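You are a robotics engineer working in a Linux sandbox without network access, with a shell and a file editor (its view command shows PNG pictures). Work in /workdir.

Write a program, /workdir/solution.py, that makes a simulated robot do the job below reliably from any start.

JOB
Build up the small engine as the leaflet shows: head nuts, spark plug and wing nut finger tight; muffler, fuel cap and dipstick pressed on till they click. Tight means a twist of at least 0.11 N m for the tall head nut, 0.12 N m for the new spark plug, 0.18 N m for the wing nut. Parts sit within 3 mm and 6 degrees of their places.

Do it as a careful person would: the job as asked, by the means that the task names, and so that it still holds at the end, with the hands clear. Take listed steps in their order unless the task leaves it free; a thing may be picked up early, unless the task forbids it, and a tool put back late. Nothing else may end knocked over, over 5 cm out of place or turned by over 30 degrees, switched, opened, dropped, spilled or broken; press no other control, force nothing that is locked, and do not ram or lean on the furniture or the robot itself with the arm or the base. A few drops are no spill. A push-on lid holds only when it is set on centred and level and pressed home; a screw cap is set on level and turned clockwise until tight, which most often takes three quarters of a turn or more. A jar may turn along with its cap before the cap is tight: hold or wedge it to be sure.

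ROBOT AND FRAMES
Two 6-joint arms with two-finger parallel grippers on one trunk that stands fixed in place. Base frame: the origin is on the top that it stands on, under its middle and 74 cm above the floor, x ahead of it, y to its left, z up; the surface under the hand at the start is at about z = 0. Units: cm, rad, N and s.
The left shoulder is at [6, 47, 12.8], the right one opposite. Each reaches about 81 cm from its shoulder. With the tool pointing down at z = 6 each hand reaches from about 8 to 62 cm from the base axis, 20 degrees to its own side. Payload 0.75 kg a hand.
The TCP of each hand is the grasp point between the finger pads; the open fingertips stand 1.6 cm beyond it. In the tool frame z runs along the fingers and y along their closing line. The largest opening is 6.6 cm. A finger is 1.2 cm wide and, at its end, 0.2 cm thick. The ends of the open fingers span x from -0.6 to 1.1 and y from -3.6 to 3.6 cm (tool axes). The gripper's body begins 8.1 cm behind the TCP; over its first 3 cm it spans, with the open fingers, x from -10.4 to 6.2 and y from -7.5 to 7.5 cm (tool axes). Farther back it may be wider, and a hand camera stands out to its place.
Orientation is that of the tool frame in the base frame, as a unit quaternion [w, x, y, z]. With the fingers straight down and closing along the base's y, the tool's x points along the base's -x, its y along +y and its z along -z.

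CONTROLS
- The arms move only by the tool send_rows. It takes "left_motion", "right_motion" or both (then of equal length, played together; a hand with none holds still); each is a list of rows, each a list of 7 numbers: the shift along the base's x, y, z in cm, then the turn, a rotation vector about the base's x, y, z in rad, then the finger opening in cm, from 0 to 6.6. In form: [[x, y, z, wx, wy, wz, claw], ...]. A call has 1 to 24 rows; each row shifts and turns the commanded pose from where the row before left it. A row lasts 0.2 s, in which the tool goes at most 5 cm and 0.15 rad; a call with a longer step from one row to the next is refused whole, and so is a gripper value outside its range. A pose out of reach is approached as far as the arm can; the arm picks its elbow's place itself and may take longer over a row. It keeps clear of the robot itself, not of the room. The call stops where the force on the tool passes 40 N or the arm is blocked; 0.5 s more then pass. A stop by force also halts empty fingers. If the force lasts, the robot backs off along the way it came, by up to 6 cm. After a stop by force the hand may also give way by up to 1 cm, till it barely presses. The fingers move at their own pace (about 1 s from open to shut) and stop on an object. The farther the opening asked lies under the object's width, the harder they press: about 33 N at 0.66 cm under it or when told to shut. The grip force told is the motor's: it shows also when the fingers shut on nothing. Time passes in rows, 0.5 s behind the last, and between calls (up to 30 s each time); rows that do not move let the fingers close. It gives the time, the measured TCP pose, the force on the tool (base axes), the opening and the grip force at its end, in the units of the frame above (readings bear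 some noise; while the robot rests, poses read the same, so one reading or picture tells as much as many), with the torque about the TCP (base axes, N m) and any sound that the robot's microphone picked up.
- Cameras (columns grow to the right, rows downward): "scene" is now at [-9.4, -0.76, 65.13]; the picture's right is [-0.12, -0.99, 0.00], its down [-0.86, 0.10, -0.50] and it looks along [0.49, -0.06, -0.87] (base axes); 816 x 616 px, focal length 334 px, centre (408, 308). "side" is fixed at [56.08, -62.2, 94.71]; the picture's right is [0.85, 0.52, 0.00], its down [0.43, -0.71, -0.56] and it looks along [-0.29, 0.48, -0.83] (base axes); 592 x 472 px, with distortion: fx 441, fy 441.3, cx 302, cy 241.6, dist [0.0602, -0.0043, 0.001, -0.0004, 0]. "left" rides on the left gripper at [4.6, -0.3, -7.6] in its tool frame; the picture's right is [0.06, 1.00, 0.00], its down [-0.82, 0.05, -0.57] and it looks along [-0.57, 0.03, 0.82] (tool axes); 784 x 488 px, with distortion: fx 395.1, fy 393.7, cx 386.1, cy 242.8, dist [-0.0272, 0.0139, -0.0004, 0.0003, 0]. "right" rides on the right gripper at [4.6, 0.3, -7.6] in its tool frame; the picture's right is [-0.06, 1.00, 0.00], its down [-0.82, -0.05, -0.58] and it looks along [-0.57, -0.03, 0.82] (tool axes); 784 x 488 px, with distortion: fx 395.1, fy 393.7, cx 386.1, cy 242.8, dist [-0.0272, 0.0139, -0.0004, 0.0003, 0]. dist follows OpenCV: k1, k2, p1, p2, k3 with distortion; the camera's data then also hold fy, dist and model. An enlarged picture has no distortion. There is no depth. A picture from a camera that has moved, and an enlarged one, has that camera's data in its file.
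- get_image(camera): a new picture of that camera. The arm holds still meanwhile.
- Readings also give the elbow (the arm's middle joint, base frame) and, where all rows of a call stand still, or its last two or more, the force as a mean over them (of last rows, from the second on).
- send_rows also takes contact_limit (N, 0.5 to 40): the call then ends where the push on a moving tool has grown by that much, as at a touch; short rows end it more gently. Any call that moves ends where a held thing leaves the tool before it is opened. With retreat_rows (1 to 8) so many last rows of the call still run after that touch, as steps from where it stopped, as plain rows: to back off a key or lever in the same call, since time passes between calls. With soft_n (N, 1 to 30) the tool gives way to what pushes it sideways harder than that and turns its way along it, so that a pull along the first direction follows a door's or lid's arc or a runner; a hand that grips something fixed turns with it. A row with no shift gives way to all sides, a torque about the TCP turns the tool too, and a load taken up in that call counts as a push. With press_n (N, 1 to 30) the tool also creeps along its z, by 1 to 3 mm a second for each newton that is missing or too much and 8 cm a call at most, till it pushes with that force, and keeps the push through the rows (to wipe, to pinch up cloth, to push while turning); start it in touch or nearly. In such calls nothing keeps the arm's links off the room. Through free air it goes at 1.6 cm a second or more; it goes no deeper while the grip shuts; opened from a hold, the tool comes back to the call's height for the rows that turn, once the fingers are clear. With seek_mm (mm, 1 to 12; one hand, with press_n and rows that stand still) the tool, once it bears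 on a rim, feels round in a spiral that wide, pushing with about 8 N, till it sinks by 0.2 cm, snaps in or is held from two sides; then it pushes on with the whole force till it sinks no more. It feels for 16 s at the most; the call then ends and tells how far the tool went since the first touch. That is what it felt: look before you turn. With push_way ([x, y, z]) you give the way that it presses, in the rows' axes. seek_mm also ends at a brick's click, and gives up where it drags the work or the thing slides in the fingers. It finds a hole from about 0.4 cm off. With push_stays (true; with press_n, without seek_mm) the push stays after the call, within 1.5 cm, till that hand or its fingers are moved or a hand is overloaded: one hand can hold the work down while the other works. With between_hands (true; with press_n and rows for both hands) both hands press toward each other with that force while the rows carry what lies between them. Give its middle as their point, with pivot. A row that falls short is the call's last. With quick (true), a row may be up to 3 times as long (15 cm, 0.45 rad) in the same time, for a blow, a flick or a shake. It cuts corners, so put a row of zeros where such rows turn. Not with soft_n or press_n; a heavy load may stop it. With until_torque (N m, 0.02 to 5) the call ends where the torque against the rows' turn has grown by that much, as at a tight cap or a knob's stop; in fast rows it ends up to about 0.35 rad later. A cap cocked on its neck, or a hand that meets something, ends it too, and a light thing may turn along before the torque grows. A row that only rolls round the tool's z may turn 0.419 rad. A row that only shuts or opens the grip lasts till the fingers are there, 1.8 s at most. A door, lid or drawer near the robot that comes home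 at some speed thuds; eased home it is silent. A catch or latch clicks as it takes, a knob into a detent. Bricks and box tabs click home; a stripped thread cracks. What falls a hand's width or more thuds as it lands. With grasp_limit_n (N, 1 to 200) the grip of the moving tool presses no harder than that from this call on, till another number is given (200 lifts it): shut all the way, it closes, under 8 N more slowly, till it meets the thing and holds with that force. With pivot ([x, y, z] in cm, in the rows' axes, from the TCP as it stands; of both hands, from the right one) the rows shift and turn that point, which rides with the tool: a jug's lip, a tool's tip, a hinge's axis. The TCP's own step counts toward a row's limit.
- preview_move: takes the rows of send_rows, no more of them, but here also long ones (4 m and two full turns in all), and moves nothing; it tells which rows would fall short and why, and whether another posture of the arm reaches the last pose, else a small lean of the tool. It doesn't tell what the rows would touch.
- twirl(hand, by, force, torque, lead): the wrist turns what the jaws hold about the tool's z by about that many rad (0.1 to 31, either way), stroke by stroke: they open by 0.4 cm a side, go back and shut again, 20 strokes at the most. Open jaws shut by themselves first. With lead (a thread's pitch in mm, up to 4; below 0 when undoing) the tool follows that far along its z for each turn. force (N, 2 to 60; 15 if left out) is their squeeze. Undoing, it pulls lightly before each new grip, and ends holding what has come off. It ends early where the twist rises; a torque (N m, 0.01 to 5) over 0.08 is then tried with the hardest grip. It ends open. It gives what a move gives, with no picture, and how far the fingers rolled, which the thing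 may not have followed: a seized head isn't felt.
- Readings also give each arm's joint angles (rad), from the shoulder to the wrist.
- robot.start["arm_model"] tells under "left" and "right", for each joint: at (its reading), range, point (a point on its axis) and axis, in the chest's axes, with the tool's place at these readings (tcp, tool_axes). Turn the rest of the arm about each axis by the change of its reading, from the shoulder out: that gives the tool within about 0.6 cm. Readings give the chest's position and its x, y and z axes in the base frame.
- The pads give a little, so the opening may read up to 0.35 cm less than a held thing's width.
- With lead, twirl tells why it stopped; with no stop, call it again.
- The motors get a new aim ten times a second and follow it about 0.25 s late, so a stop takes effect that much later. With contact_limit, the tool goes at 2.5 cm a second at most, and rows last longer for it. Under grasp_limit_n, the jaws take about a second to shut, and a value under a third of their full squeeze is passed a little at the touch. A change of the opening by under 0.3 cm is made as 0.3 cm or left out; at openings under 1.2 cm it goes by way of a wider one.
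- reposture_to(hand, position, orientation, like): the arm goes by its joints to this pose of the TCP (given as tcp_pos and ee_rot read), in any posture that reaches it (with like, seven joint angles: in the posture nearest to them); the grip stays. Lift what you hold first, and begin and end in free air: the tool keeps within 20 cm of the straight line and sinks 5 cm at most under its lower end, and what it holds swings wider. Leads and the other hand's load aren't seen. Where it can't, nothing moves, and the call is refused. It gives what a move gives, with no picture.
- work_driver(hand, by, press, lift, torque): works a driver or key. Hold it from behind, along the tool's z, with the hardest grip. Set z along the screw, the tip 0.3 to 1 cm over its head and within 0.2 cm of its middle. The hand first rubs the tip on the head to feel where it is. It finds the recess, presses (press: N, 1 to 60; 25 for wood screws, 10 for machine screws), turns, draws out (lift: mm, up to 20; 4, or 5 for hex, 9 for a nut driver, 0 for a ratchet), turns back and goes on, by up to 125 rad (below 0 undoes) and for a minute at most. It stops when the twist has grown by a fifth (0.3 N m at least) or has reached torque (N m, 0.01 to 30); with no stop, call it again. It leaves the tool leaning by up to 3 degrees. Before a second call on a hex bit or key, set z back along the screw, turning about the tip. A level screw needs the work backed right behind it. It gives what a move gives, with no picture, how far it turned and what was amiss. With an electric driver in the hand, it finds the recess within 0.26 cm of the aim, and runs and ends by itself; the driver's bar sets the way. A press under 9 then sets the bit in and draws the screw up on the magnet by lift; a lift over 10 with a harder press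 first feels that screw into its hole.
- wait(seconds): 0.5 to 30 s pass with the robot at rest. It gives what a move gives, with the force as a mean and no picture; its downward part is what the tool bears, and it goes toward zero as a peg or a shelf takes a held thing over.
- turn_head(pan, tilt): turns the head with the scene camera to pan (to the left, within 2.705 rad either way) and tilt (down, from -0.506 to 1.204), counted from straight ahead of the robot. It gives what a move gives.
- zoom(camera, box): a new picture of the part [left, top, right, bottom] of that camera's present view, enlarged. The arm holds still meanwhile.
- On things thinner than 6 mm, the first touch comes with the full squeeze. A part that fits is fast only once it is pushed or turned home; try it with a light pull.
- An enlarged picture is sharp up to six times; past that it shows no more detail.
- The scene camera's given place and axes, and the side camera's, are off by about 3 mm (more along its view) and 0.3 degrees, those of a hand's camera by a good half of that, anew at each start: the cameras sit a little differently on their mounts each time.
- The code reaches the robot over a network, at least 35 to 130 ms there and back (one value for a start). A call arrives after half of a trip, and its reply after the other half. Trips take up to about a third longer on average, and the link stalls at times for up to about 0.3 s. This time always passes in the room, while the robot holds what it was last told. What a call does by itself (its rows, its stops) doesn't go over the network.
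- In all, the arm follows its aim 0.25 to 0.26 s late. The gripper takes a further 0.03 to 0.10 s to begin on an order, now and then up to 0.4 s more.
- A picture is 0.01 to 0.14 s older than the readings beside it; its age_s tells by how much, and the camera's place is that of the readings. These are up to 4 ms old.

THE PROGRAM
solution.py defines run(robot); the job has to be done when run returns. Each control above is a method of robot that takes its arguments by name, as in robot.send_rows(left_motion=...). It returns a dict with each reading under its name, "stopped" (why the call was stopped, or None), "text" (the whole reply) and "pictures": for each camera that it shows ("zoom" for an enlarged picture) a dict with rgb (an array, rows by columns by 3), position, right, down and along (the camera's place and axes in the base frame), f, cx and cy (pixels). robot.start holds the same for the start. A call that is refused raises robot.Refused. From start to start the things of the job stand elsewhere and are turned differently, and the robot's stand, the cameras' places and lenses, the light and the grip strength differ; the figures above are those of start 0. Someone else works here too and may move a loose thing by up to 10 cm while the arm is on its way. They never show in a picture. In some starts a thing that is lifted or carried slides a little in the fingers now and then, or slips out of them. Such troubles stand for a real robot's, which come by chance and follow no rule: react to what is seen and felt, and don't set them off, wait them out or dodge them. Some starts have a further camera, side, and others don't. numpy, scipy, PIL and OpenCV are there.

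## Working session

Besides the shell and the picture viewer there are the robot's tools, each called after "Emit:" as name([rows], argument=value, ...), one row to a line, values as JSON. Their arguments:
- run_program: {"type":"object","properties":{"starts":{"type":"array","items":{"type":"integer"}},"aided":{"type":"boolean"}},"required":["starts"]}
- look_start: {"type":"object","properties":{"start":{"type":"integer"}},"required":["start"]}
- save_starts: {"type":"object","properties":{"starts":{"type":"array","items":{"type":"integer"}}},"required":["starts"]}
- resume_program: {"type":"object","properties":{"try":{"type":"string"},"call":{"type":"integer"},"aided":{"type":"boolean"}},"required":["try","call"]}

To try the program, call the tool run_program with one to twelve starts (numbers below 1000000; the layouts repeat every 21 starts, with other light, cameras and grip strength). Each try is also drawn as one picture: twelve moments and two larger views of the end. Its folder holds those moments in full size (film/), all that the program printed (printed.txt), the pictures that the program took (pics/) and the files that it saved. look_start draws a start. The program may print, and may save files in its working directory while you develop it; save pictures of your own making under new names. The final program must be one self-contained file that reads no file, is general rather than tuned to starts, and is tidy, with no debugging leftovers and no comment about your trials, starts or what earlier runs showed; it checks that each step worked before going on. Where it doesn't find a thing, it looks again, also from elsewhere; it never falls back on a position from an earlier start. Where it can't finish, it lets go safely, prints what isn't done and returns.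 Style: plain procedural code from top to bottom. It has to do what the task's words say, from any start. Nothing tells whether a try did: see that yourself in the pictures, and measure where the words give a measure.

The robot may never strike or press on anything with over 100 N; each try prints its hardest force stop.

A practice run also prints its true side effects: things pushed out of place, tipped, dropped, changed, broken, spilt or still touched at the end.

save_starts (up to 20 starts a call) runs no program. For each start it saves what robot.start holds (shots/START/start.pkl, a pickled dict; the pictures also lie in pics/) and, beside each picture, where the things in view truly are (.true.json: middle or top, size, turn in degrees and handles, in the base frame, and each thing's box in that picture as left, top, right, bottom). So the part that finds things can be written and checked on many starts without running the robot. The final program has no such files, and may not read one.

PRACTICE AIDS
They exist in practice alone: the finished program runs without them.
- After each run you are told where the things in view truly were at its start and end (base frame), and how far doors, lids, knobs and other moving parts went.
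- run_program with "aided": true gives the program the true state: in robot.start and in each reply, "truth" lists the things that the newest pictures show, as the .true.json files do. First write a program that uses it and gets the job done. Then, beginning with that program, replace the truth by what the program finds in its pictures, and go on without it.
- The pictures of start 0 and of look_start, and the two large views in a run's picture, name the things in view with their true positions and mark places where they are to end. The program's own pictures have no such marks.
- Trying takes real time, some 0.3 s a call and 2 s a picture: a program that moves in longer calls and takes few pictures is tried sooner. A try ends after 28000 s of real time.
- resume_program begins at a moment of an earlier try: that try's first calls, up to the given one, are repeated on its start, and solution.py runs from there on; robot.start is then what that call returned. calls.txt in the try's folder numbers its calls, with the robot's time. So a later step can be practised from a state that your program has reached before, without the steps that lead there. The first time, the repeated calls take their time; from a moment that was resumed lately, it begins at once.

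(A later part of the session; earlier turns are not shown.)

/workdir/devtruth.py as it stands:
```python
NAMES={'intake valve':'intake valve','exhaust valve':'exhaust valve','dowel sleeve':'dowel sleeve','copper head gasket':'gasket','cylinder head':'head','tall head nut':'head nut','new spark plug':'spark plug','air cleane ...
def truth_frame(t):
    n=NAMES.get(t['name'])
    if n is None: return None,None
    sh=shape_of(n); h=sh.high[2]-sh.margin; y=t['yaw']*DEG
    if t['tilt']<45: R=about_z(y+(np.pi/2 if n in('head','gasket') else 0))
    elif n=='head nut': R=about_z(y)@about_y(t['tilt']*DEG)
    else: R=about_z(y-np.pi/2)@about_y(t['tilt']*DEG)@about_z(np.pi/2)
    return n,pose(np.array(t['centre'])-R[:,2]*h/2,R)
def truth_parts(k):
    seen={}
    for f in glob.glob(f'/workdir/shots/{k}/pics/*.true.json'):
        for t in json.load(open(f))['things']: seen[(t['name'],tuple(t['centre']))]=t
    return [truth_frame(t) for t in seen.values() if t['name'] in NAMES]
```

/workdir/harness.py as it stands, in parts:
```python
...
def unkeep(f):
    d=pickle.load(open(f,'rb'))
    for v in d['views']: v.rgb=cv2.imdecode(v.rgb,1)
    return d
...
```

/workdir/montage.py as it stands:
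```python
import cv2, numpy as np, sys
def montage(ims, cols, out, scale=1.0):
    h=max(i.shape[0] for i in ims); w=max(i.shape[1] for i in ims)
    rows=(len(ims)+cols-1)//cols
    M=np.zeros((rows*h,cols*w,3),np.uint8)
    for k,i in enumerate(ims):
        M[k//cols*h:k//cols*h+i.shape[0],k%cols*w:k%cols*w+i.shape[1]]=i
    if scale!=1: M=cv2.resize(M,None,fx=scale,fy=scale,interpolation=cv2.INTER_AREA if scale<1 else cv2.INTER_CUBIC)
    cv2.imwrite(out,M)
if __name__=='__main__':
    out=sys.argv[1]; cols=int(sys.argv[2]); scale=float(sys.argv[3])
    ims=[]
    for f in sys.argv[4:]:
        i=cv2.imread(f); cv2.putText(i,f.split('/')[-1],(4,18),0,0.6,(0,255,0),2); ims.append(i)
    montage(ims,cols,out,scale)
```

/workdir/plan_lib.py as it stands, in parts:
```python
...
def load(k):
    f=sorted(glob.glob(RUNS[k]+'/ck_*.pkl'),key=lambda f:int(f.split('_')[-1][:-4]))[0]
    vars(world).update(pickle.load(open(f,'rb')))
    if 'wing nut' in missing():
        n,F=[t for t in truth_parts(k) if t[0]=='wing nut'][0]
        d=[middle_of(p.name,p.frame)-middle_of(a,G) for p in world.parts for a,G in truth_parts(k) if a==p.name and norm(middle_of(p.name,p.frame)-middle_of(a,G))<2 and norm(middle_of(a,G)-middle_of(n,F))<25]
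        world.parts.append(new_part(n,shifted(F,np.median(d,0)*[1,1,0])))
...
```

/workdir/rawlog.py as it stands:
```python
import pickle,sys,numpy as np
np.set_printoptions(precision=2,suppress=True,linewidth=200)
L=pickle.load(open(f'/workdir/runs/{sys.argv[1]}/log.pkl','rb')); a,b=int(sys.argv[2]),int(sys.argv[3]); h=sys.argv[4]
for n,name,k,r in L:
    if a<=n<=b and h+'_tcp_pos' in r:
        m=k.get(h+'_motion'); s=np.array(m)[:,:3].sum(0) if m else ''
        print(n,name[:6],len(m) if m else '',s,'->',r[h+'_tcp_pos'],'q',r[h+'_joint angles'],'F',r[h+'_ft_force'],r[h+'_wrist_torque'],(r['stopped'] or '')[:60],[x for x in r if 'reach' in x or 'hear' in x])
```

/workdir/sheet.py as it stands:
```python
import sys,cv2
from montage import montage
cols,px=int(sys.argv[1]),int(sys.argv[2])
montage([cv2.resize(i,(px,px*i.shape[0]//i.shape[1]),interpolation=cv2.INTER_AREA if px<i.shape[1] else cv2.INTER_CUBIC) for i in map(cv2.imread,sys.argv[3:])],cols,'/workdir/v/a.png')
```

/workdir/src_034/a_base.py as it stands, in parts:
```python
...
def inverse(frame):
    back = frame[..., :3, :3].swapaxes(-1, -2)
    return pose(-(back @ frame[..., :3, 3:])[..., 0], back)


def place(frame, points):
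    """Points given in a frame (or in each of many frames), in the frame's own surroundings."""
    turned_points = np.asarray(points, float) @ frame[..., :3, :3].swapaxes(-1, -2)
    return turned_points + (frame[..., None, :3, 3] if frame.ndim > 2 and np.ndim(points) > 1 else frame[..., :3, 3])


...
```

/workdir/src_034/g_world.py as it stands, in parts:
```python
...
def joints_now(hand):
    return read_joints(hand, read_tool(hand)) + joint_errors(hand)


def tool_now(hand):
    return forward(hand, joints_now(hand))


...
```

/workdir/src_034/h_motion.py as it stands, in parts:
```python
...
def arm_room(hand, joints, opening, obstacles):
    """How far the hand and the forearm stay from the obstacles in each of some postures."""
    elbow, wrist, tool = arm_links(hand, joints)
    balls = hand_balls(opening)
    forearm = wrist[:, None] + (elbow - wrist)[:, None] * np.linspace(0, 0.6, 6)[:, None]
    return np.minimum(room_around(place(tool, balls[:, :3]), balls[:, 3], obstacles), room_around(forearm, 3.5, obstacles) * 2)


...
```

```bash
cd /workdir; SKIP='engine \|^    \|^  File\|preview\|settle\|blob\|found with\|checkpoint\|survey:' ./lg 034_start1 200 480 | head -120
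```

```text
[202|245s] seated exhaust valve 0.1 0.58 n 130 at [-0.01 0.04 0.14] tilt 0.7
[202|245s] truth [(([-0.19, 0.14, -0.14]), 12.5, 88.0, 0)]
[202|245s] STEP dowel sleeve
[202|245s] plan dowel sleeve at [43.2 16.5 -0.] 1.46 left lean 8 [0. 0. 0.85] [-0.6 0.5 1.6 -0.1 1. 1.] [-1.1 0.5 1.1 0. 1.5 -0.1]
[203|245s] plan dowel sleeve at [10. 29.2 0.] 1.47 left lean 8 [0. 0. 0.85] [-1.5 -0.4 2.7 0.1 0.7 -0.8] [-1.1 0.5 1.1 0. 1.5 -0.1]
[203|245s] plan dowel sleeve at [43.2 16.5 -0.] 1.46 left lean 8 [0. 0. 0.85] [-0.6 0.5 1.6 -0.1 1. 1.] [-1.1 0.5 1.1 0. 1.5 -0.1]
[206|255s] part dowel sleeve 0.69 n 111 off [0.13 -0.05 -0.08] [0.2 -0. -0.]
[208|257s] part dowel sleeve 0.73 n 221 off [0.11 -0.02 0.04] [0.1 -0.1 0.]
[214|262s] part dowel sleeve 0.68 n 331 off [0.13 -0.08 -0.16] [0.2 -0.1 -0.]
[218|265s] fingers (0,) w=1.08 g=32.7 F=[-0.7, 0.3, 0.0] M=[0.17, 0.03, 0.09]
[220|266s] held dowel sleeve 0.76 (0.76/0.77) n 65 off [-0.01 0.03 -0.03] [0.3 1.1 -0.] w=1.08
[225|273s] held dowel sleeve 0.65 (0.65/0.64) n 101 off [0.04 0.02 -0.16] [0. 0.5 -0.] w=1.08
[230|276s] held dowel sleeve 0.64 (0.64/0.66) n 88 off [0.04 -0.02 0.01] [-0.1 -0.4 0.] w=1.08
[238|283s] over seat [-0. -0.01 3.48] w=1.08 g=33.2 F=[7.0, -15.0, 5.8] M=[0.15, 0.08, 0.0]
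[239|286s] over seat [-0.02 0.01 1.18] w=1.08 g=33.3 F=[7.8, -14.7, 3.6] M=[0.17, 0.09, -0.03]
[240|288s] fingers (2.18,) w=2.18 g=0.0 F=[7.3, -13.2, 3.6] M=[0.11, 0.04, -0.12]
[244|290s] seated dowel sleeve -0.01 0.56 n 217 at [0. 0.02 -0.03] tilt 0.5
[244|290s] truth [(([-0.25, 0.13, 0.02]), 16.0, -110.0, 0)]
[244|290s] STEP dowel sleeve
[245|290s] plan dowel sleeve at [10. 29.2 0.] 2.01 left lean 30 [0. 0. 0.85] [-0.9 -0. 2.5 -0.5 1.1 2.6] [-1. 0.6 1. -0.2 1.1 0.3]
[249|300s] part dowel sleeve 0.66 n 104 off [0.1 -0.01 -0.1] [-0. -0. -0.]
[252|302s] part dowel sleeve 0.68 n 210 off [0.11 -0.01 -0.09] [0.1 0. 0.]
[256|305s] part dowel sleeve 0.69 n 316 off [0.13 -0.01 -0.05] [0.1 -0.1 0.]
[258|307s] fingers (0,) w=1.06 g=33.3 F=[3.0, -0.5, 5.7] M=[0.18, 0.03, -0.02]
[260|308s] held dowel sleeve 0.83 (0.83/0.81) n 61 off [-0.02 0.03 0.02] [-0.2 -0.1 0.1] w=1.06
[266|318s] held dowel sleeve 0.73 (0.73/0.73) n 116 off [-0.09 -0.01 0.03] [-0.1 -0.8 0.1] w=1.06
[275|323s] held dowel sleeve 0.71 (0.71/0.73) n 119 off [0.02 -0.02 0.05] [0.9 -0.4 -0.5] w=1.06
[279|328s] over seat [-0.05 -0.02 3.52] w=1.06 g=32.5 F=[10.2, -18.0, 5.1] M=[0.17, 0.07, 0.13]
[280|330s] over seat [-0.04 -0.04 0.61] w=1.06 g=32.1 F=[-2.4, 5.0, 0.3] M=[-0.1, -0.08, 0.13]
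[281|332s] fingers (2.16,) w=2.16 g=0.0 F=[-7.8, 13.6, -3.3] M=[-0.14, -0.05, -0.08]
[285|333s] seated dowel sleeve 0.01 0.56 n 214 at [-0. 0.01 -0.01] tilt 0.4
[285|333s] truth [(([-0.22, 0.17, -0.]), 16.0, 32.0, 0)]
[285|333s] STEP gasket
[285|333s] plan gasket at [43.9 28.7 1.2] 1.76 left lean 8 [-3.52 1.15 0.1] [-0.4 0.2 2. -0.2 0.9 1.3] [-1.1 0.6 0.9 -0.1 1.6 0.5]
[288|341s] part gasket 0.85 n 214 off [0.14 0.06 0.04] [0.2 -0.1 0.]
[296|348s] part gasket 0.70 n 428 off [0.19 0.03 -0.01] [0. 0.1 0.]
[298|350s] part gasket 0.73 n 662 off [0.18 0.03 0.02] [0.2 -0.3 0.]
[307|361s] fingers (0,) w=2.24 g=13.2 F=[1.0, 0.5, -0.2] M=[0.06, -0.01, -0.1]
[309|362s] held gasket 0.77 (0.77/0.78) n 179 off [0.1 0.07 -0.05] [-0.4 -0.4 0.5] w=2.24
[314|370s] held gasket 0.74 (0.74/0.74) n 674 off [0.06 -0.04 0.19] [2.4 1.7 -0.4] w=2.24
[319|373s] held gasket 0.72 (0.72/0.71) n 652 off [-0.01 0.05 0.07] [-0.1 0. 0.1] w=2.24
[327|381s] over seat [-0.06 0.03 2.61] w=2.24 g=12.7 F=[7.6, -18.7, 5.5] M=[0.14, 0.14, 0.11]
[328|383s] over seat [0.06 0.13 1.1] w=2.24 g=12.4 F=[7.0, -16.3, 3.4] M=[0.1, 0.13, 0.06]
[329|384s] fingers (3.14,) w=3.12 g=0.1 F=[8.5, -17.4, 4.3] M=[0.11, 0.14, -0.01]
[333|386s] seated gasket 0.63 0.76 n 796 at [0.01 0.18 0.64] tilt 5.7
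[333|386s] plan gasket at [32.3 -2.5 16.7] 1.73 right lean 15 [-3.52 1.15 0.1] [1. 0.4 1.1 0.2 1.4 -0.5] [1. 0.4 1.3 0.1 1.3 -0.5]
[336|395s] part gasket 0.87 n 26 off [0.72 -1.43 -1.22] [13.6 11.2 179.]
[336|395s] plan gasket at [33. -3.9 15.5] inf
[338|395s] plan gasket at [33. -3.9 15.5] inf
[338|395s] plan gasket at [33. -3.9 15.5] inf
[340|395s] plan gasket at [33. -3.9 15.5] inf
[340|395s] plan gasket at [33. -3.9 15.5] inf
[342|395s] plan gasket at [33. -3.9 15.5] inf
[342|395s] plan gasket at [33. -3.9 15.5] inf
[344|395s] plan gasket at [33. -3.9 15.5] inf
[344|395s] plan gasket at [33. -3.9 15.5] inf
[346|395s] plan gasket at [33. -3.9 15.5] inf
[346|395s] TROUBLE there is no way to take the gasket ['bring:235']
[347|414s] STEP gasket
[352|421s] seated gasket 0.63 0.74 n 921 at [0.01 0.17 0.62] tilt 5.7
[352|421s] plan gasket at [32.3 -2.5 16.6] 1.76 right lean 15 [-3.52 1.15 0.1] [1. 0.4 1.1 0.2 1.4 -0.5] [1. 0.4 1.3 0.1 1.3 -0.5]
[355|428s] part gasket 0.86 n 63 off [0.29 -0.99 -1.28] [7.2 5.7 89.7]
[355|428s] plan gasket at [32.5 -3.5 15.5] inf
[357|428s] plan gasket at [32.5 -3.5 15.5] inf
[357|428s] plan gasket at [32.5 -3.5 15.5] inf
[359|428s] plan gasket at [32.5 -3.5 15.5] inf
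[359|428s] plan gasket at [32.5 -3.5 15.5] inf
[361|428s] plan gasket at [32.5 -3.5 15.5] inf
[361|428s] plan gasket at [32.5 -3.5 15.5] inf
[363|428s] plan gasket at [32.5 -3.5 15.5] inf
[363|428s] plan gasket at [32.5 -3.5 15.5] inf
[365|428s] plan gasket at [32.5 -3.5 15.5] inf
[365|428s] TROUBLE there is no way to take the gasket ['bring:235']
[366|450s] STEP gasket
[371|457s] seated gasket 0.62 0.74 n 924 at [0. 0.17 0.61] tilt 5.7
[371|457s] plan gasket at [32.2 -2.5 16.6] 1.76 right lean 15 [-3.52 1.15 0.1] [1. 0.4 1.1 0.2 1.4 -0.5] [1. 0.4 1.3 0.1 1.3 -0.5]
[374|464s] part gasket 0.89 n 58 off [0.31 -0.8 -1.32] [7.3 5.7 89.7]
[374|464s] plan gasket at [32.6 -3.3 15.5] inf
[376|464s] plan gasket at [32.6 -3.3 15.5] inf
[376|464s] plan gasket at [32.6 -3.3 15.5] inf
[378|464s] plan gasket at [32.6 -3.3 15.5] inf
[378|464s] plan gasket at [32.6 -3.3 15.5] inf
[380|464s] plan gasket at [32.6 -3.3 15.5] inf
[380|464s] plan gasket at [32.6 -3.3 15.5] inf
[382|464s] plan gasket at [32.6 -3.3 15.5] inf
[382|464s] plan gasket at [32.6 -3.3 15.5] inf
[384|464s] plan gasket at [32.6 -3.3 15.5] inf
[384|464s] TROUBLE there is no way to take the gasket ['bring:235']
[385|486s] STEP gasket
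[390|493s] seated gasket 0.62 0.74 n 917 at [0.03 0.16 0.61] tilt 5.7
[390|493s] plan gasket at [32.3 -2.5 16.6] 1.77 right lean 15 [-3.52 1.15 0.1] [1. 0.4 1.1 0.2 1.4 -0.5] [1. 0.4 1.3 0.1 1.3 -0.5]
[393|499s] part gasket 0.84 n 67 off [0.27 -0.83 -1.26] [7.1 5.7 89.7]
[393|499s] plan gasket at [32.5 -3.3 15.4] inf
[395|499s] plan gasket at [32.5 -3.3 15.4] inf
[395|499s] plan gasket at [32.5 -3.3 15.4] inf
[397|499s] plan gasket at [32.5 -3.3 15.4] inf
[397|499s] plan gasket at [32.5 -3.3 15.4] inf
[399|499s] plan gasket at [32.5 -3.3 15.4] inf
[399|499s] plan gasket at [32.5 -3.3 15.4] inf
[401|499s] plan gasket at [32.5 -3.3 15.4] inf
[401|499s] plan gasket at [32.5 -3.3 15.4] inf
[403|499s] plan gasket at [32.5 -3.3 15.4] inf
[403|499s] TROUBLE there is no way to take the gasket ['bring:235']
[404|520s] STEP gasket
[409|528s] seated gasket 0.62 0.71 n 928 at [0.02 0.19 0.62] tilt 5.7
[409|528s] plan gasket at [32.3 -2.5 16.6] 1.75 right lean 15 [-3.52 1.15 0.1] [1. 0.4 1.1 0.2 1.4 -0.5] [1. 0.4 1.3 0.1 1.3 -0.5]
[412|534s] part gasket 0.89 n 56 off [0.3 -1.02 -1.3] [7.4 5.6 89.9]
[412|534s] plan gasket at [32.6 -3.5 15.4] inf
[414|534s] plan gasket at [32.6 -3.5 15.4] inf
[414|534s] plan gasket at [32.6 -3.5 15.4] inf
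[416|534s] plan gasket at [32.6 -3.5 15.4] inf
[416|534s] plan gasket at [32.6 -3.5 15.4] inf
[418|534s] plan gasket at [32.6 -3.5 15.4] inf
[418|534s] plan gasket at [32.6 -3.5 15.4] inf
[420|534s] plan gasket at [32.6 -3.5 15.4] inf
[420|534s] plan gasket at [32.6 -3.5 15.4] inf
[422|534s] plan gasket at [32.6 -3.5 15.4] inf
[422|534s] TROUBLE there is no way to take the gasket ['bring:235']
[423|556s] STEP gasket
[428|563s] seated gasket 0.62 0.74 n 932 at [0.01 0.15 0.6] tilt 5.7
```

```bash
cd /workdir && SKIP='engine \|^    \|^  File\|preview\|blob\|found with\|checkpoint' W=220 ./lg 034_start4 130 480 | head -70
```

```text
[130|184s] held exhaust valve 0.70 (0.70/0.71) n 164 off [0.08 0.1 -0.05] [0.2 0.1 -0.2] w=0.44
[131|185s] settle 1 calls [0.1 -0.04 0.04] 0.12
[134|185s] held exhaust valve 0.72 (0.72/0.73) n 164 off [-0.06 -0.01 -0.06] [-0.3 -0.1 0.3] w=0.44
[136|188s] settle 2 calls [0.04 -0.03 -0.02] 0.33
[137|189s] over seat [0.01 0.03 5.27] w=0.44 g=32.7 F=[0.5, 1.9, 5.0] M=[-0.17, 0.12, -0.01]
[138|190s] over seat [-0.03 -0.05 4.37] w=0.44 g=33.2 F=[1.2, 0.4, 3.6] M=[-0.19, 0.08, -0.01]
[139|196s] fingers (2.74,) w=1.55 g=0.1 F=[-0.2, -0.2, 2.2] M=[0.0, 0.04, 0.05]
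[140|196s] ! send_rows stopped=stopped in row 4 (right hand): the force on the tool passed its limit at 40 N (the readings are from after the
[144|198s] seated exhaust valve 2.25 0.68 n 106 at [0.02 -0.03 2.23] tilt 1.6
[145|198s] ! send_rows stopped=stopped in row 3 (right hand): the force on the tool passed its limit at 44 N (the readings are from after the
[146|201s] TROUBLE the arm was held up ['<lambda>:48', 'press_home:341', 'hover_over:280', 'park:252', 'travel:244']
[147|202s] fingers (7.39,) w=6.59 g=0.0 F=[2.2, -0.7, 2.8] M=[0.11, 0.04, -0.04]
[150|211s] STEP exhaust valve
[155|219s] seated exhaust valve -0.08 0.63 n 175 at [0.01 0.07 -0.11] tilt 0.9
[155|219s] truth [(([-0.32, 0.39, 0.12]), 12.5, 95.0, 0)]
[155|219s] STEP dowel sleeve
[155|219s] plan dowel sleeve at [33.8 27.3 0.5] inf
[155|219s] plan dowel sleeve at [52.7 9.8 0.] 1.46 left lean 15 [0. 0. 0.85] [-0.7 0.8 1. -0. 1.1 0.1] [-0.9 0.1 1.6 -0.1 1.2 0.4]
[155|219s] plan dowel sleeve at [52.7 9.8 0.] 1.46 left lean 15 [0. 0. 0.85] [-0.7 0.8 1. -0. 1.1 0.1] [-0.9 0.1 1.6 -0.1 1.2 0.4]
[158|227s] part dowel sleeve 0.64 n 108 off [0.11 -0.02 0.] [0.1 0.2 -0.]
[160|230s] settle 1 calls [-0.05 -0.03 -0.07] 0.21
[161|230s] part dowel sleeve 0.60 n 214 off [0.22 -0.06 -0.07] [0. -0.1 0.]
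[169|236s] settle 7 calls [-0.24 0.09 -0.37] 0.58
[170|236s] part dowel sleeve 0.61 n 318 off [0.2 -0.03 -0.03] [0.1 -0. -0.]
[178|243s] settle 7 calls [0.08 -0.11 0.13] 0.31
[179|244s] fingers (0,) w=1.07 g=33.0 F=[-3.3, 2.7, 2.9] M=[0.09, 0.03, -0.01]
[181|245s] held dowel sleeve 0.65 (0.65/0.69) n 69 off [-0.03 0.01 -0.03] [-0.6 0.1 0.2] w=1.07
[186|252s] held dowel sleeve 0.64 (0.64/0.63) n 117 off [0.05 -0. -0.08] [0.3 -0.2 -0.1] w=1.07
[187|253s] settle 1 calls [0. 0.03 0.01] 0.29
[190|253s] held dowel sleeve 0.69 (0.69/0.69) n 113 off [-0.03 0.03 0.06] [0.9 0. -0.2] w=1.07
[192|255s] settle 2 calls [0.01 0.05 -0.] 0.31
[193|257s] over seat [0.03 -0.02 3.28] w=1.07 g=33.2 F=[1.6, -0.7, 3.9] M=[0.09, 0.06, -0.16]
[194|259s] over seat [-0.02 -0.03 0.9] w=1.07 g=33.6 F=[0.7, -0.7, 4.2] M=[0.17, -0.01, 0.09]
[195|261s] fingers (2.17,) w=2.18 g=0.1 F=[0.8, -0.1, 4.2] M=[0.06, 0.17, 0.08]
[199|262s] seated dowel sleeve -0.01 0.57 n 216 at [-0.03 0.05 -0.] tilt 0.4
[199|262s] truth [(([-0.31, 0.34, -0.]), 16.0, 116.0, 0)]
[199|262s] STEP dowel sleeve
[199|262s] plan dowel sleeve at [33.8 27.3 0.5] inf
[199|262s] plan dowel sleeve at [33.8 27.3 0.5] inf
[199|262s] plan dowel sleeve at [33.8 27.3 0.5] inf
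[199|262s] plan dowel sleeve at [33.8 27.3 0.5] inf
[199|262s] plan dowel sleeve at [33.8 27.3 0.5] inf
[199|262s] plan dowel sleeve at [33.8 27.3 0.5] inf
[199|262s] plan dowel sleeve at [33.8 27.3 0.5] inf
[199|262s] plan dowel sleeve at [33.8 27.3 0.5] inf
[199|262s] plan dowel sleeve at [33.8 27.3 0.5] inf
[199|262s] plan dowel sleeve at [33.8 27.3 0.5] inf
[199|262s] plan dowel sleeve at [33.8 27.3 0.5] inf
[199|262s] plan dowel sleeve at [33.8 27.3 0.5] inf
[199|262s] TROUBLE there is no way to take the dowel sleeve ['bring:235']
[201|299s] STEP dowel sleeve
[201|299s] plan dowel sleeve at [33.8 27.3 0.5] inf
[201|299s] plan dowel sleeve at [33.8 27.3 0.5] inf
[201|299s] plan dowel sleeve at [33.8 27.3 0.5] inf
[201|299s] plan dowel sleeve at [33.8 27.3 0.5] inf
[201|299s] plan dowel sleeve at [33.8 27.3 0.5] inf
[201|299s] plan dowel sleeve at [33.8 27.3 0.5] inf
[201|299s] plan dowel sleeve at [33.8 27.3 0.5] inf
[201|299s] plan dowel sleeve at [33.8 27.3 0.5] inf
[201|299s] plan dowel sleeve at [33.8 27.3 0.5] inf
[201|299s] plan dowel sleeve at [33.8 27.3 0.5] inf
[201|299s] plan dowel sleeve at [33.8 27.3 0.5] inf
[201|299s] plan dowel sleeve at [33.8 27.3 0.5] inf
[201|299s] TROUBLE there is no way to take the dowel sleeve ['bring:235']
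[201|299s] STEP dowel sleeve
[201|299s] plan dowel sleeve at [33.8 27.3 0.5] inf
[201|299s] plan dowel sleeve at [33.8 27.3 0.5] inf
[201|299s] plan dowel sleeve at [33.8 27.3 0.5] inf
[201|299s] plan dowel sleeve at [33.8 27.3 0.5] inf
[201|299s] plan dowel sleeve at [33.8 27.3 0.5] inf
```

```bash
cd /workdir && SKIP='engine \|^    \|^  File\|preview\|blob\|found with\|checkpoint' W=420 ./lg 034_start4 30 130 | grep -v "part \|settle" | head -40; ls runs/034_start4/ov | sed -n '20,60p' | tr '\n' ' '; python3 rawlog.py 034_start4 137 150 right
```

```text
[65|107s] survey: head[45 51] gasket[37 32] dowel sleeve[34 27] dipstick[47 -29] spark plug[46 -25] element[21 -27] muffler[56 25] fuel cap[31 45] pan[35 -41] lid[20 -16] strainer[15 34] exhaust valve[30 -24] head nut[14 -5] head nut[11 -17] intake valve[20 2] wing nut[28 -16] dowel sleeve[53 10] head nut[48 -3] head nut[47 6]
[65|107s] STEP intake valve
[65|107s] plan intake valve at [23.4 0.6 0.3] 1.73 left lean 45 [0. 0. 3.7] [-1.5 0.4 1.9 0.9 0.7 -1.7] [-0.7 0.5 1.3 -0.8 1.5 -1.4]
[84|127s] fingers (0,) w=0.44 g=32.8 F=[-4.9, 6.8, 11.7] M=[-0.09, 0.07, 0.03]
[86|128s] held intake valve 0.73 (0.73/0.73) n 65 off [-0.06 -0.04 -0.01] [0.1 -0.2 0.1] w=0.44
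[92|139s] held intake valve 0.69 (0.69/0.67) n 335 off [0.12 0.01 -0.13] [-0.2 0.3 -0.2] w=0.44
[97|141s] held intake valve 0.67 (0.67/0.67) n 330 off [0.01 0.02 -0.02] [0.1 -0. 0.1] w=0.44
[100|145s] over seat [-0.02 0.03 5.18] w=0.44 g=33.6 F=[1.5, -1.8, 3.5] M=[0.09, 0.07, 0.05]
[101|146s] over seat [0.06 0.01 4.34] w=0.44 g=33.2 F=[0.5, 0.1, 3.4] M=[0.12, 0.1, 0.04]
[102|148s] fingers (3.1399999999999997,) w=3.15 g=0.1 F=[2.7, -0.9, 2.6] M=[0.19, 0.01, 0.02]
[106|150s] seated intake valve -0.05 0.60 n 178 at [0.01 -0.02 0.03] tilt 0.6
[106|150s] truth [(([-0.29, 0.44, -0.02]), 12.5, -24.0, 0)]
[106|150s] STEP exhaust valve
[107|150s] plan exhaust valve at [30.8 -20.6 0.3] 1.92 right lean 38 [0. 0. 3.7] [0.3 0.1 2.6 1.6 0.7 0.7] [1.2 0.4 1.2 -0.5 1. 0.9]
[122|171s] fingers (0,) w=0.46 g=32.8 F=[-4.4, -3.1, 4.0] M=[-0.1, 0.06, 0.0]
[124|172s] held exhaust valve 0.81 (0.81/0.79) n 59 off [-0.02 -0.02 0.03] [-0.2 0.9 0.2] w=0.44
[130|184s] held exhaust valve 0.70 (0.70/0.71) n 164 off [0.08 0.1 -0.05] [0.2 0.1 -0.2] w=0.44
0092_20_held_intake_valve_0.69.jpg 0092_21_held_intake_valve_0.69.jpg 0092_22_held_intake_valve_0.69.jpg 0097_23_held_intake_valve_0.67.jpg 0097_24_held_intake_valve_0.67.jpg 0097_25_held_intake_valve_0.67.jpg 0106_26_set_intake_valve_0.60.jpg 0106_27_set_intake_valve_0.60.jpg 0106_28_set_intake_valve_0.60.jpg 0111_29_see_exhaust_valve_0.80.jpg 0116_30_see_exhaust_valve_0.73.jpg 0120_31_see_exhaust_valve_0.76.jpg 0124_32_held_exhaust_valve_0.81.jpg 0130_33_held_exhaust_valve_0.70.jpg 0130_34_held_exhaust_valve_0.70.jpg 0130_35_held_exhaust_valve_0.70.jpg 0134_36_held_exhaust_valve_0.72.jpg 0134_37_held_exhaust_valve_0.72.jpg 0134_38_held_exhaust_valve_0.72.jpg 0144_39_set_exhaust_valve_0.68.jpg 0144_40_set_exhaust_valve_0.68.jpg 0144_41_set_exhaust_valve_0.68.jpg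 0155_42_set_exhaust_valve_0.63.jpg 0155_43_set_exhaust_valve_0.63.jpg 0155_44_set_exhaust_valve_0.63.jpg 0158_45_see_dowel_sleeve_0.64.jpg 0161_46_see_dowel_sleeve_0.60.jpg 0170_47_see_dowel_sleeve_0.61.jpg 0181_48_held_dowel_sleeve_0.65.jpg 0186_49_held_dowel_sleeve_0.64.jpg 0186_50_held_dowel_sleeve_0.64.jpg 0186_51_held_dowel_sleeve_0.64.jpg 0190_52_held_dowel_sleeve_0.69.jpg 0190_53_held_dowel_sleeve_0.69.jpg 0190_54_held_dowel_sleeve_0.69.jpg 0199_55_set_dowel_sleeve_0.57.jpg 0199_56_set_dowel_sleeve_0.57.jpg 0199_57_set_dowel_sleeve_0.57.jpg 137 send_r 4 [ 0.1   0.2  -2.55] -> [32.96, 3.93, 18.67] q [1.206, 0.429, 0.0, 1.234, -0.433, 0.997, 0.941] F [0.5, 1.9, 5.0] [-0.17, 0.12, -0.01]  []
138 send_r 4 [ 0.25 -0.12 -0.9 ] -> [32.95, 3.85, 17.77] q [1.206, 0.431, 0.0, 1.26, -0.442, 0.972, 0.96] F [1.2, 0.4, 3.6] [-0.19, 0.08, -0.01]  []
139 send_r 2 [0. 0. 0.] -> [32.93, 3.9, 17.61] q [1.208, 0.435, 0.0, 1.26, -0.443, 0.972, 0.96] F [-0.2, -0.2, 2.2] [0.0, 0.04, 0.05]  []
140 send_r 6 [-2.38 -1.22  3.96] -> [32.93, 3.89, 17.61] q [1.208, 0.433, 0.0, 1.265, -0.447, 0.967, 0.963] F [1.3, 2.1, 1.6] [0.22, 0.14, 0.23] stopped in row 4 (right hand): the force on the tool passed  []
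141 repost   -> [32.93, 3.89, 17.61] q [1.208, 0.433, 0.0, 1.264, -0.445, 0.967, 0.963] F [-3.6, -9.4, -6.4] [0.08, -0.18, -0.08]  []
145 send_r 13 [-17.81 -30.17  14.39] -> [32.73, 3.88, 17.74] q [1.204, 0.421, 0.0, 1.279, -0.429, 0.949, 0.939] F [-1.5, -3.2, -0.6] [0.06, -0.04, 0.09] stopped in row 3 (right hand): the force on the tool passed  []
146 repost   -> [32.85, 3.81, 17.74] q [1.203, 0.421, 0.0, 1.279, -0.429, 0.951, 0.944] F [1.5, 1.7, 0.7] [-0.17, 0.09, 0.04]  []
147 send_r   -> [32.85, 3.82, 17.75] q [1.203, 0.421, 0.0, 1.279, -0.429, 0.951, 0.944] F [1.2, 2.0, 1.5] [-0.19, 0.1, 0.03]  []
148 send_r   -> [32.84, 3.82, 17.75] q [1.204, 0.421, 0.0, 1.279, -0.429, 0.951, 0.944] F [1.0, 1.9, 0.7] [-0.15, 0.11, 0.03]  []
149 send_r 24 [ -9.1  -48.72  11.34] -> [23.76, -44.61, 30.54] q [0.129, -0.637, 0.0, 1.871, 0.005, 1.773, 0.168] F [4.5, 2.2, 5.7] [-0.06, -0.14, -0.15]  []
150 send_r 3 [-4.2  -1.28 -0.47] -> [19.66, -45.88, 30.16] q [0.005, -0.747, 0.0, 1.937, 0.056, 1.859, 0.086] F [4.0, 1.5, 5.8] [-0.04, -0.12, -0.18]  []
```

```bash
cd /workdir && rm -f v/a.png; python3 sheet.py 3 420 runs/034_start4/ov/0134_3[678]* runs/034_start4/ov/0144_*
```

```text
(no output)
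```

View /workdir/v/a.png

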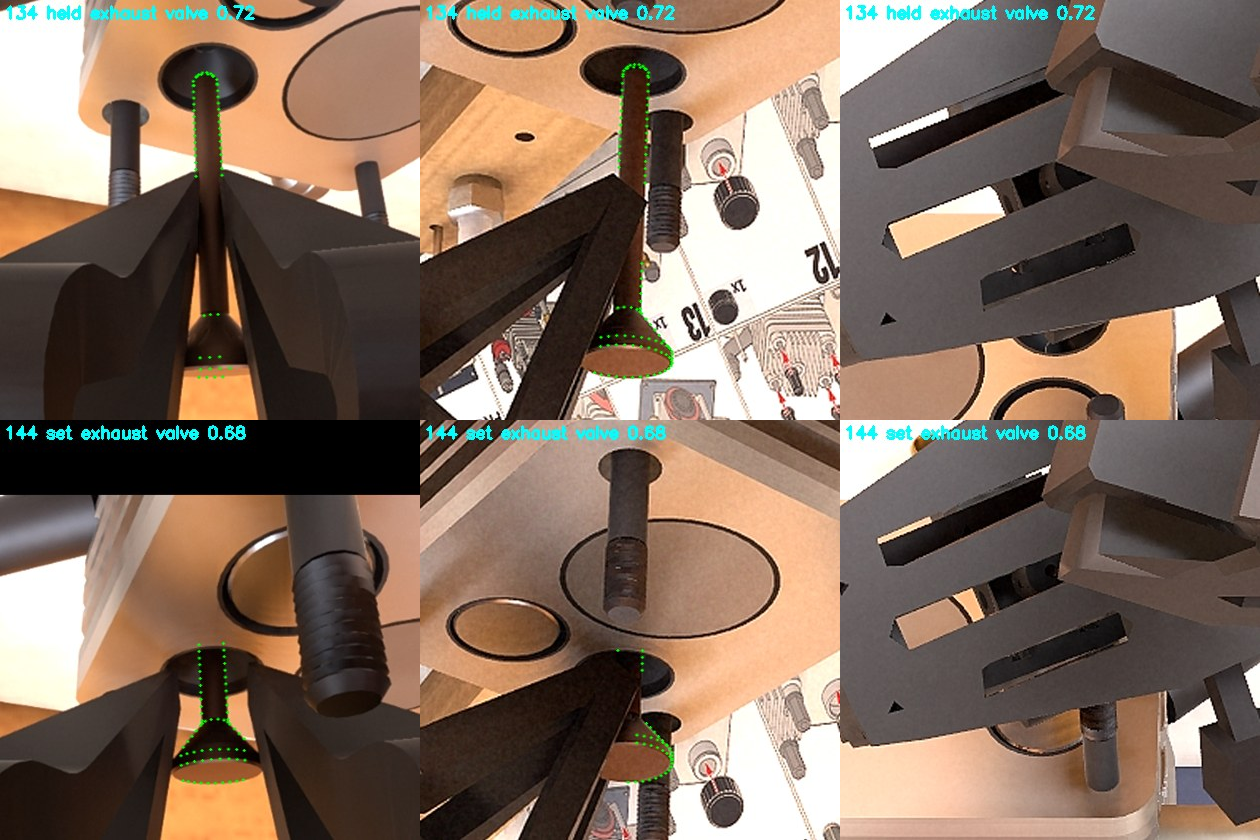

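```bash
cd /workdir && cat > t_c.py <<'E'
exec(open('/workdir/dev.py').read())
d=unkeep('runs/034_start4/views/0144_set_exhaust_valve.pkl')
ck=sorted(glob.glob('runs/034_start4/ck_*.pkl')); print(ck)
vars(world).update(pickle.load(open('runs/034_start4/ck_155.pkl','rb')))
log=pickle.load(open('runs/034_start4/log.pkl','rb'))
world.reading=[l for l in log if l[0]==139][0][3]
print([l for l in log if l[0]==139][0][3]['text'][:900])
q=joints_now('right'); T=tool_now('right'); print(inverse(world.engine)@T)
for op in (0.58,1.0,1.55,2.0,2.58,2.74,3.5):
    print(op,arm_room('right',q[None],op,[('engine',world.engine)]))
for s in STUDS:
    print(s,place(inverse(T)@world.engine,[(*s,19.23),(*s,18),(*s,17)]).ravel())
print(place(inverse(T),d['frame'][:3,3]+UP*6.9))
E
python3 t_c.py
```

```text
['runs/034_start4/ck_106.pkl', 'runs/034_start4/ck_155.pkl', 'runs/034_start4/ck_199.pkl', 'runs/034_start4/ck_65.pkl']
time_s: 196.1
left_tcp_pos: [19.0, 29.07, 32.28]
left_ee_rot: [0.244, 0.471, 0.843, -0.089]
left_ft_force: [1.4, 1.1, -0.5]
left_mean force: [1.6, 1.82, -1.35]
left_wrist_torque: [0.09, 0.09, -0.09]
left_gripper_width: 6.59
left_grasp_force: 0.1
left_joint angles: [1.012, -0.742, 0.0, 1.951, -0.077, 1.414, -0.014]
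left_elbow: [-2.39, 60.39, 39.02]
right_tcp_pos: [32.93, 3.9, 17.61]
right_ee_rot: [0.29, -0.194, 0.931, 0.107]
right_ft_force: [-0.2, -0.2, 2.2]
right_mean force: [-0.02, -0.27, 2.78]
right_wrist_torque: [0.0, 0.04, 0.05]
right_gripper_width: 1.55
right_grasp_force: 0.1
right_joint angles: [1.208, 0.435, 0.0, 1.26, -0.443, 0.972, 0.96]
right_elbow: [12.39, -30.11, 37.52]
right joints allow a turn about the tool's z of: [2.094, -4.014]
chest position: [-0.01, -0.0, 12.8]
chest axes: [[1.0, 0.0, 0.0], [0.0, 1.0, 0.0], [0.0, 0.0, 1.0]]
head pan, tilt: [0.002, 0.981]
[[-0.68 -0.5   0.53  0.92]
 [-0.39  0.87  0.31 -3.04]
 [-0.62  0.   -0.79 17.84]
 [ 0.    0.    0.    1.  ]]
0.58 [0.12]
1.0 [0.17]
1.55 [0.19]
2.0 [0.15]
2.58 [0.18]
2.74 [0.2]
3.5 [0.07]
(-3.0, 4.0) [-0.97  8.06 -1.01 -0.21  8.06 -0.04  0.41  8.06  0.75]
(3.6, -4.0) [-2.31 -2.17  0.04 -1.55 -2.17  1.01 -0.93 -2.17  1.8 ]
(3.0, 4.0) [-5.05  5.05  2.2  -4.3   5.05  3.16 -3.68  5.05  3.95]
(-3.6, -4.0) [ 2.6   1.44 -3.8   3.36  1.44 -2.83  3.97  1.44 -2.05]
[-0.83  0.01  0.28]
```

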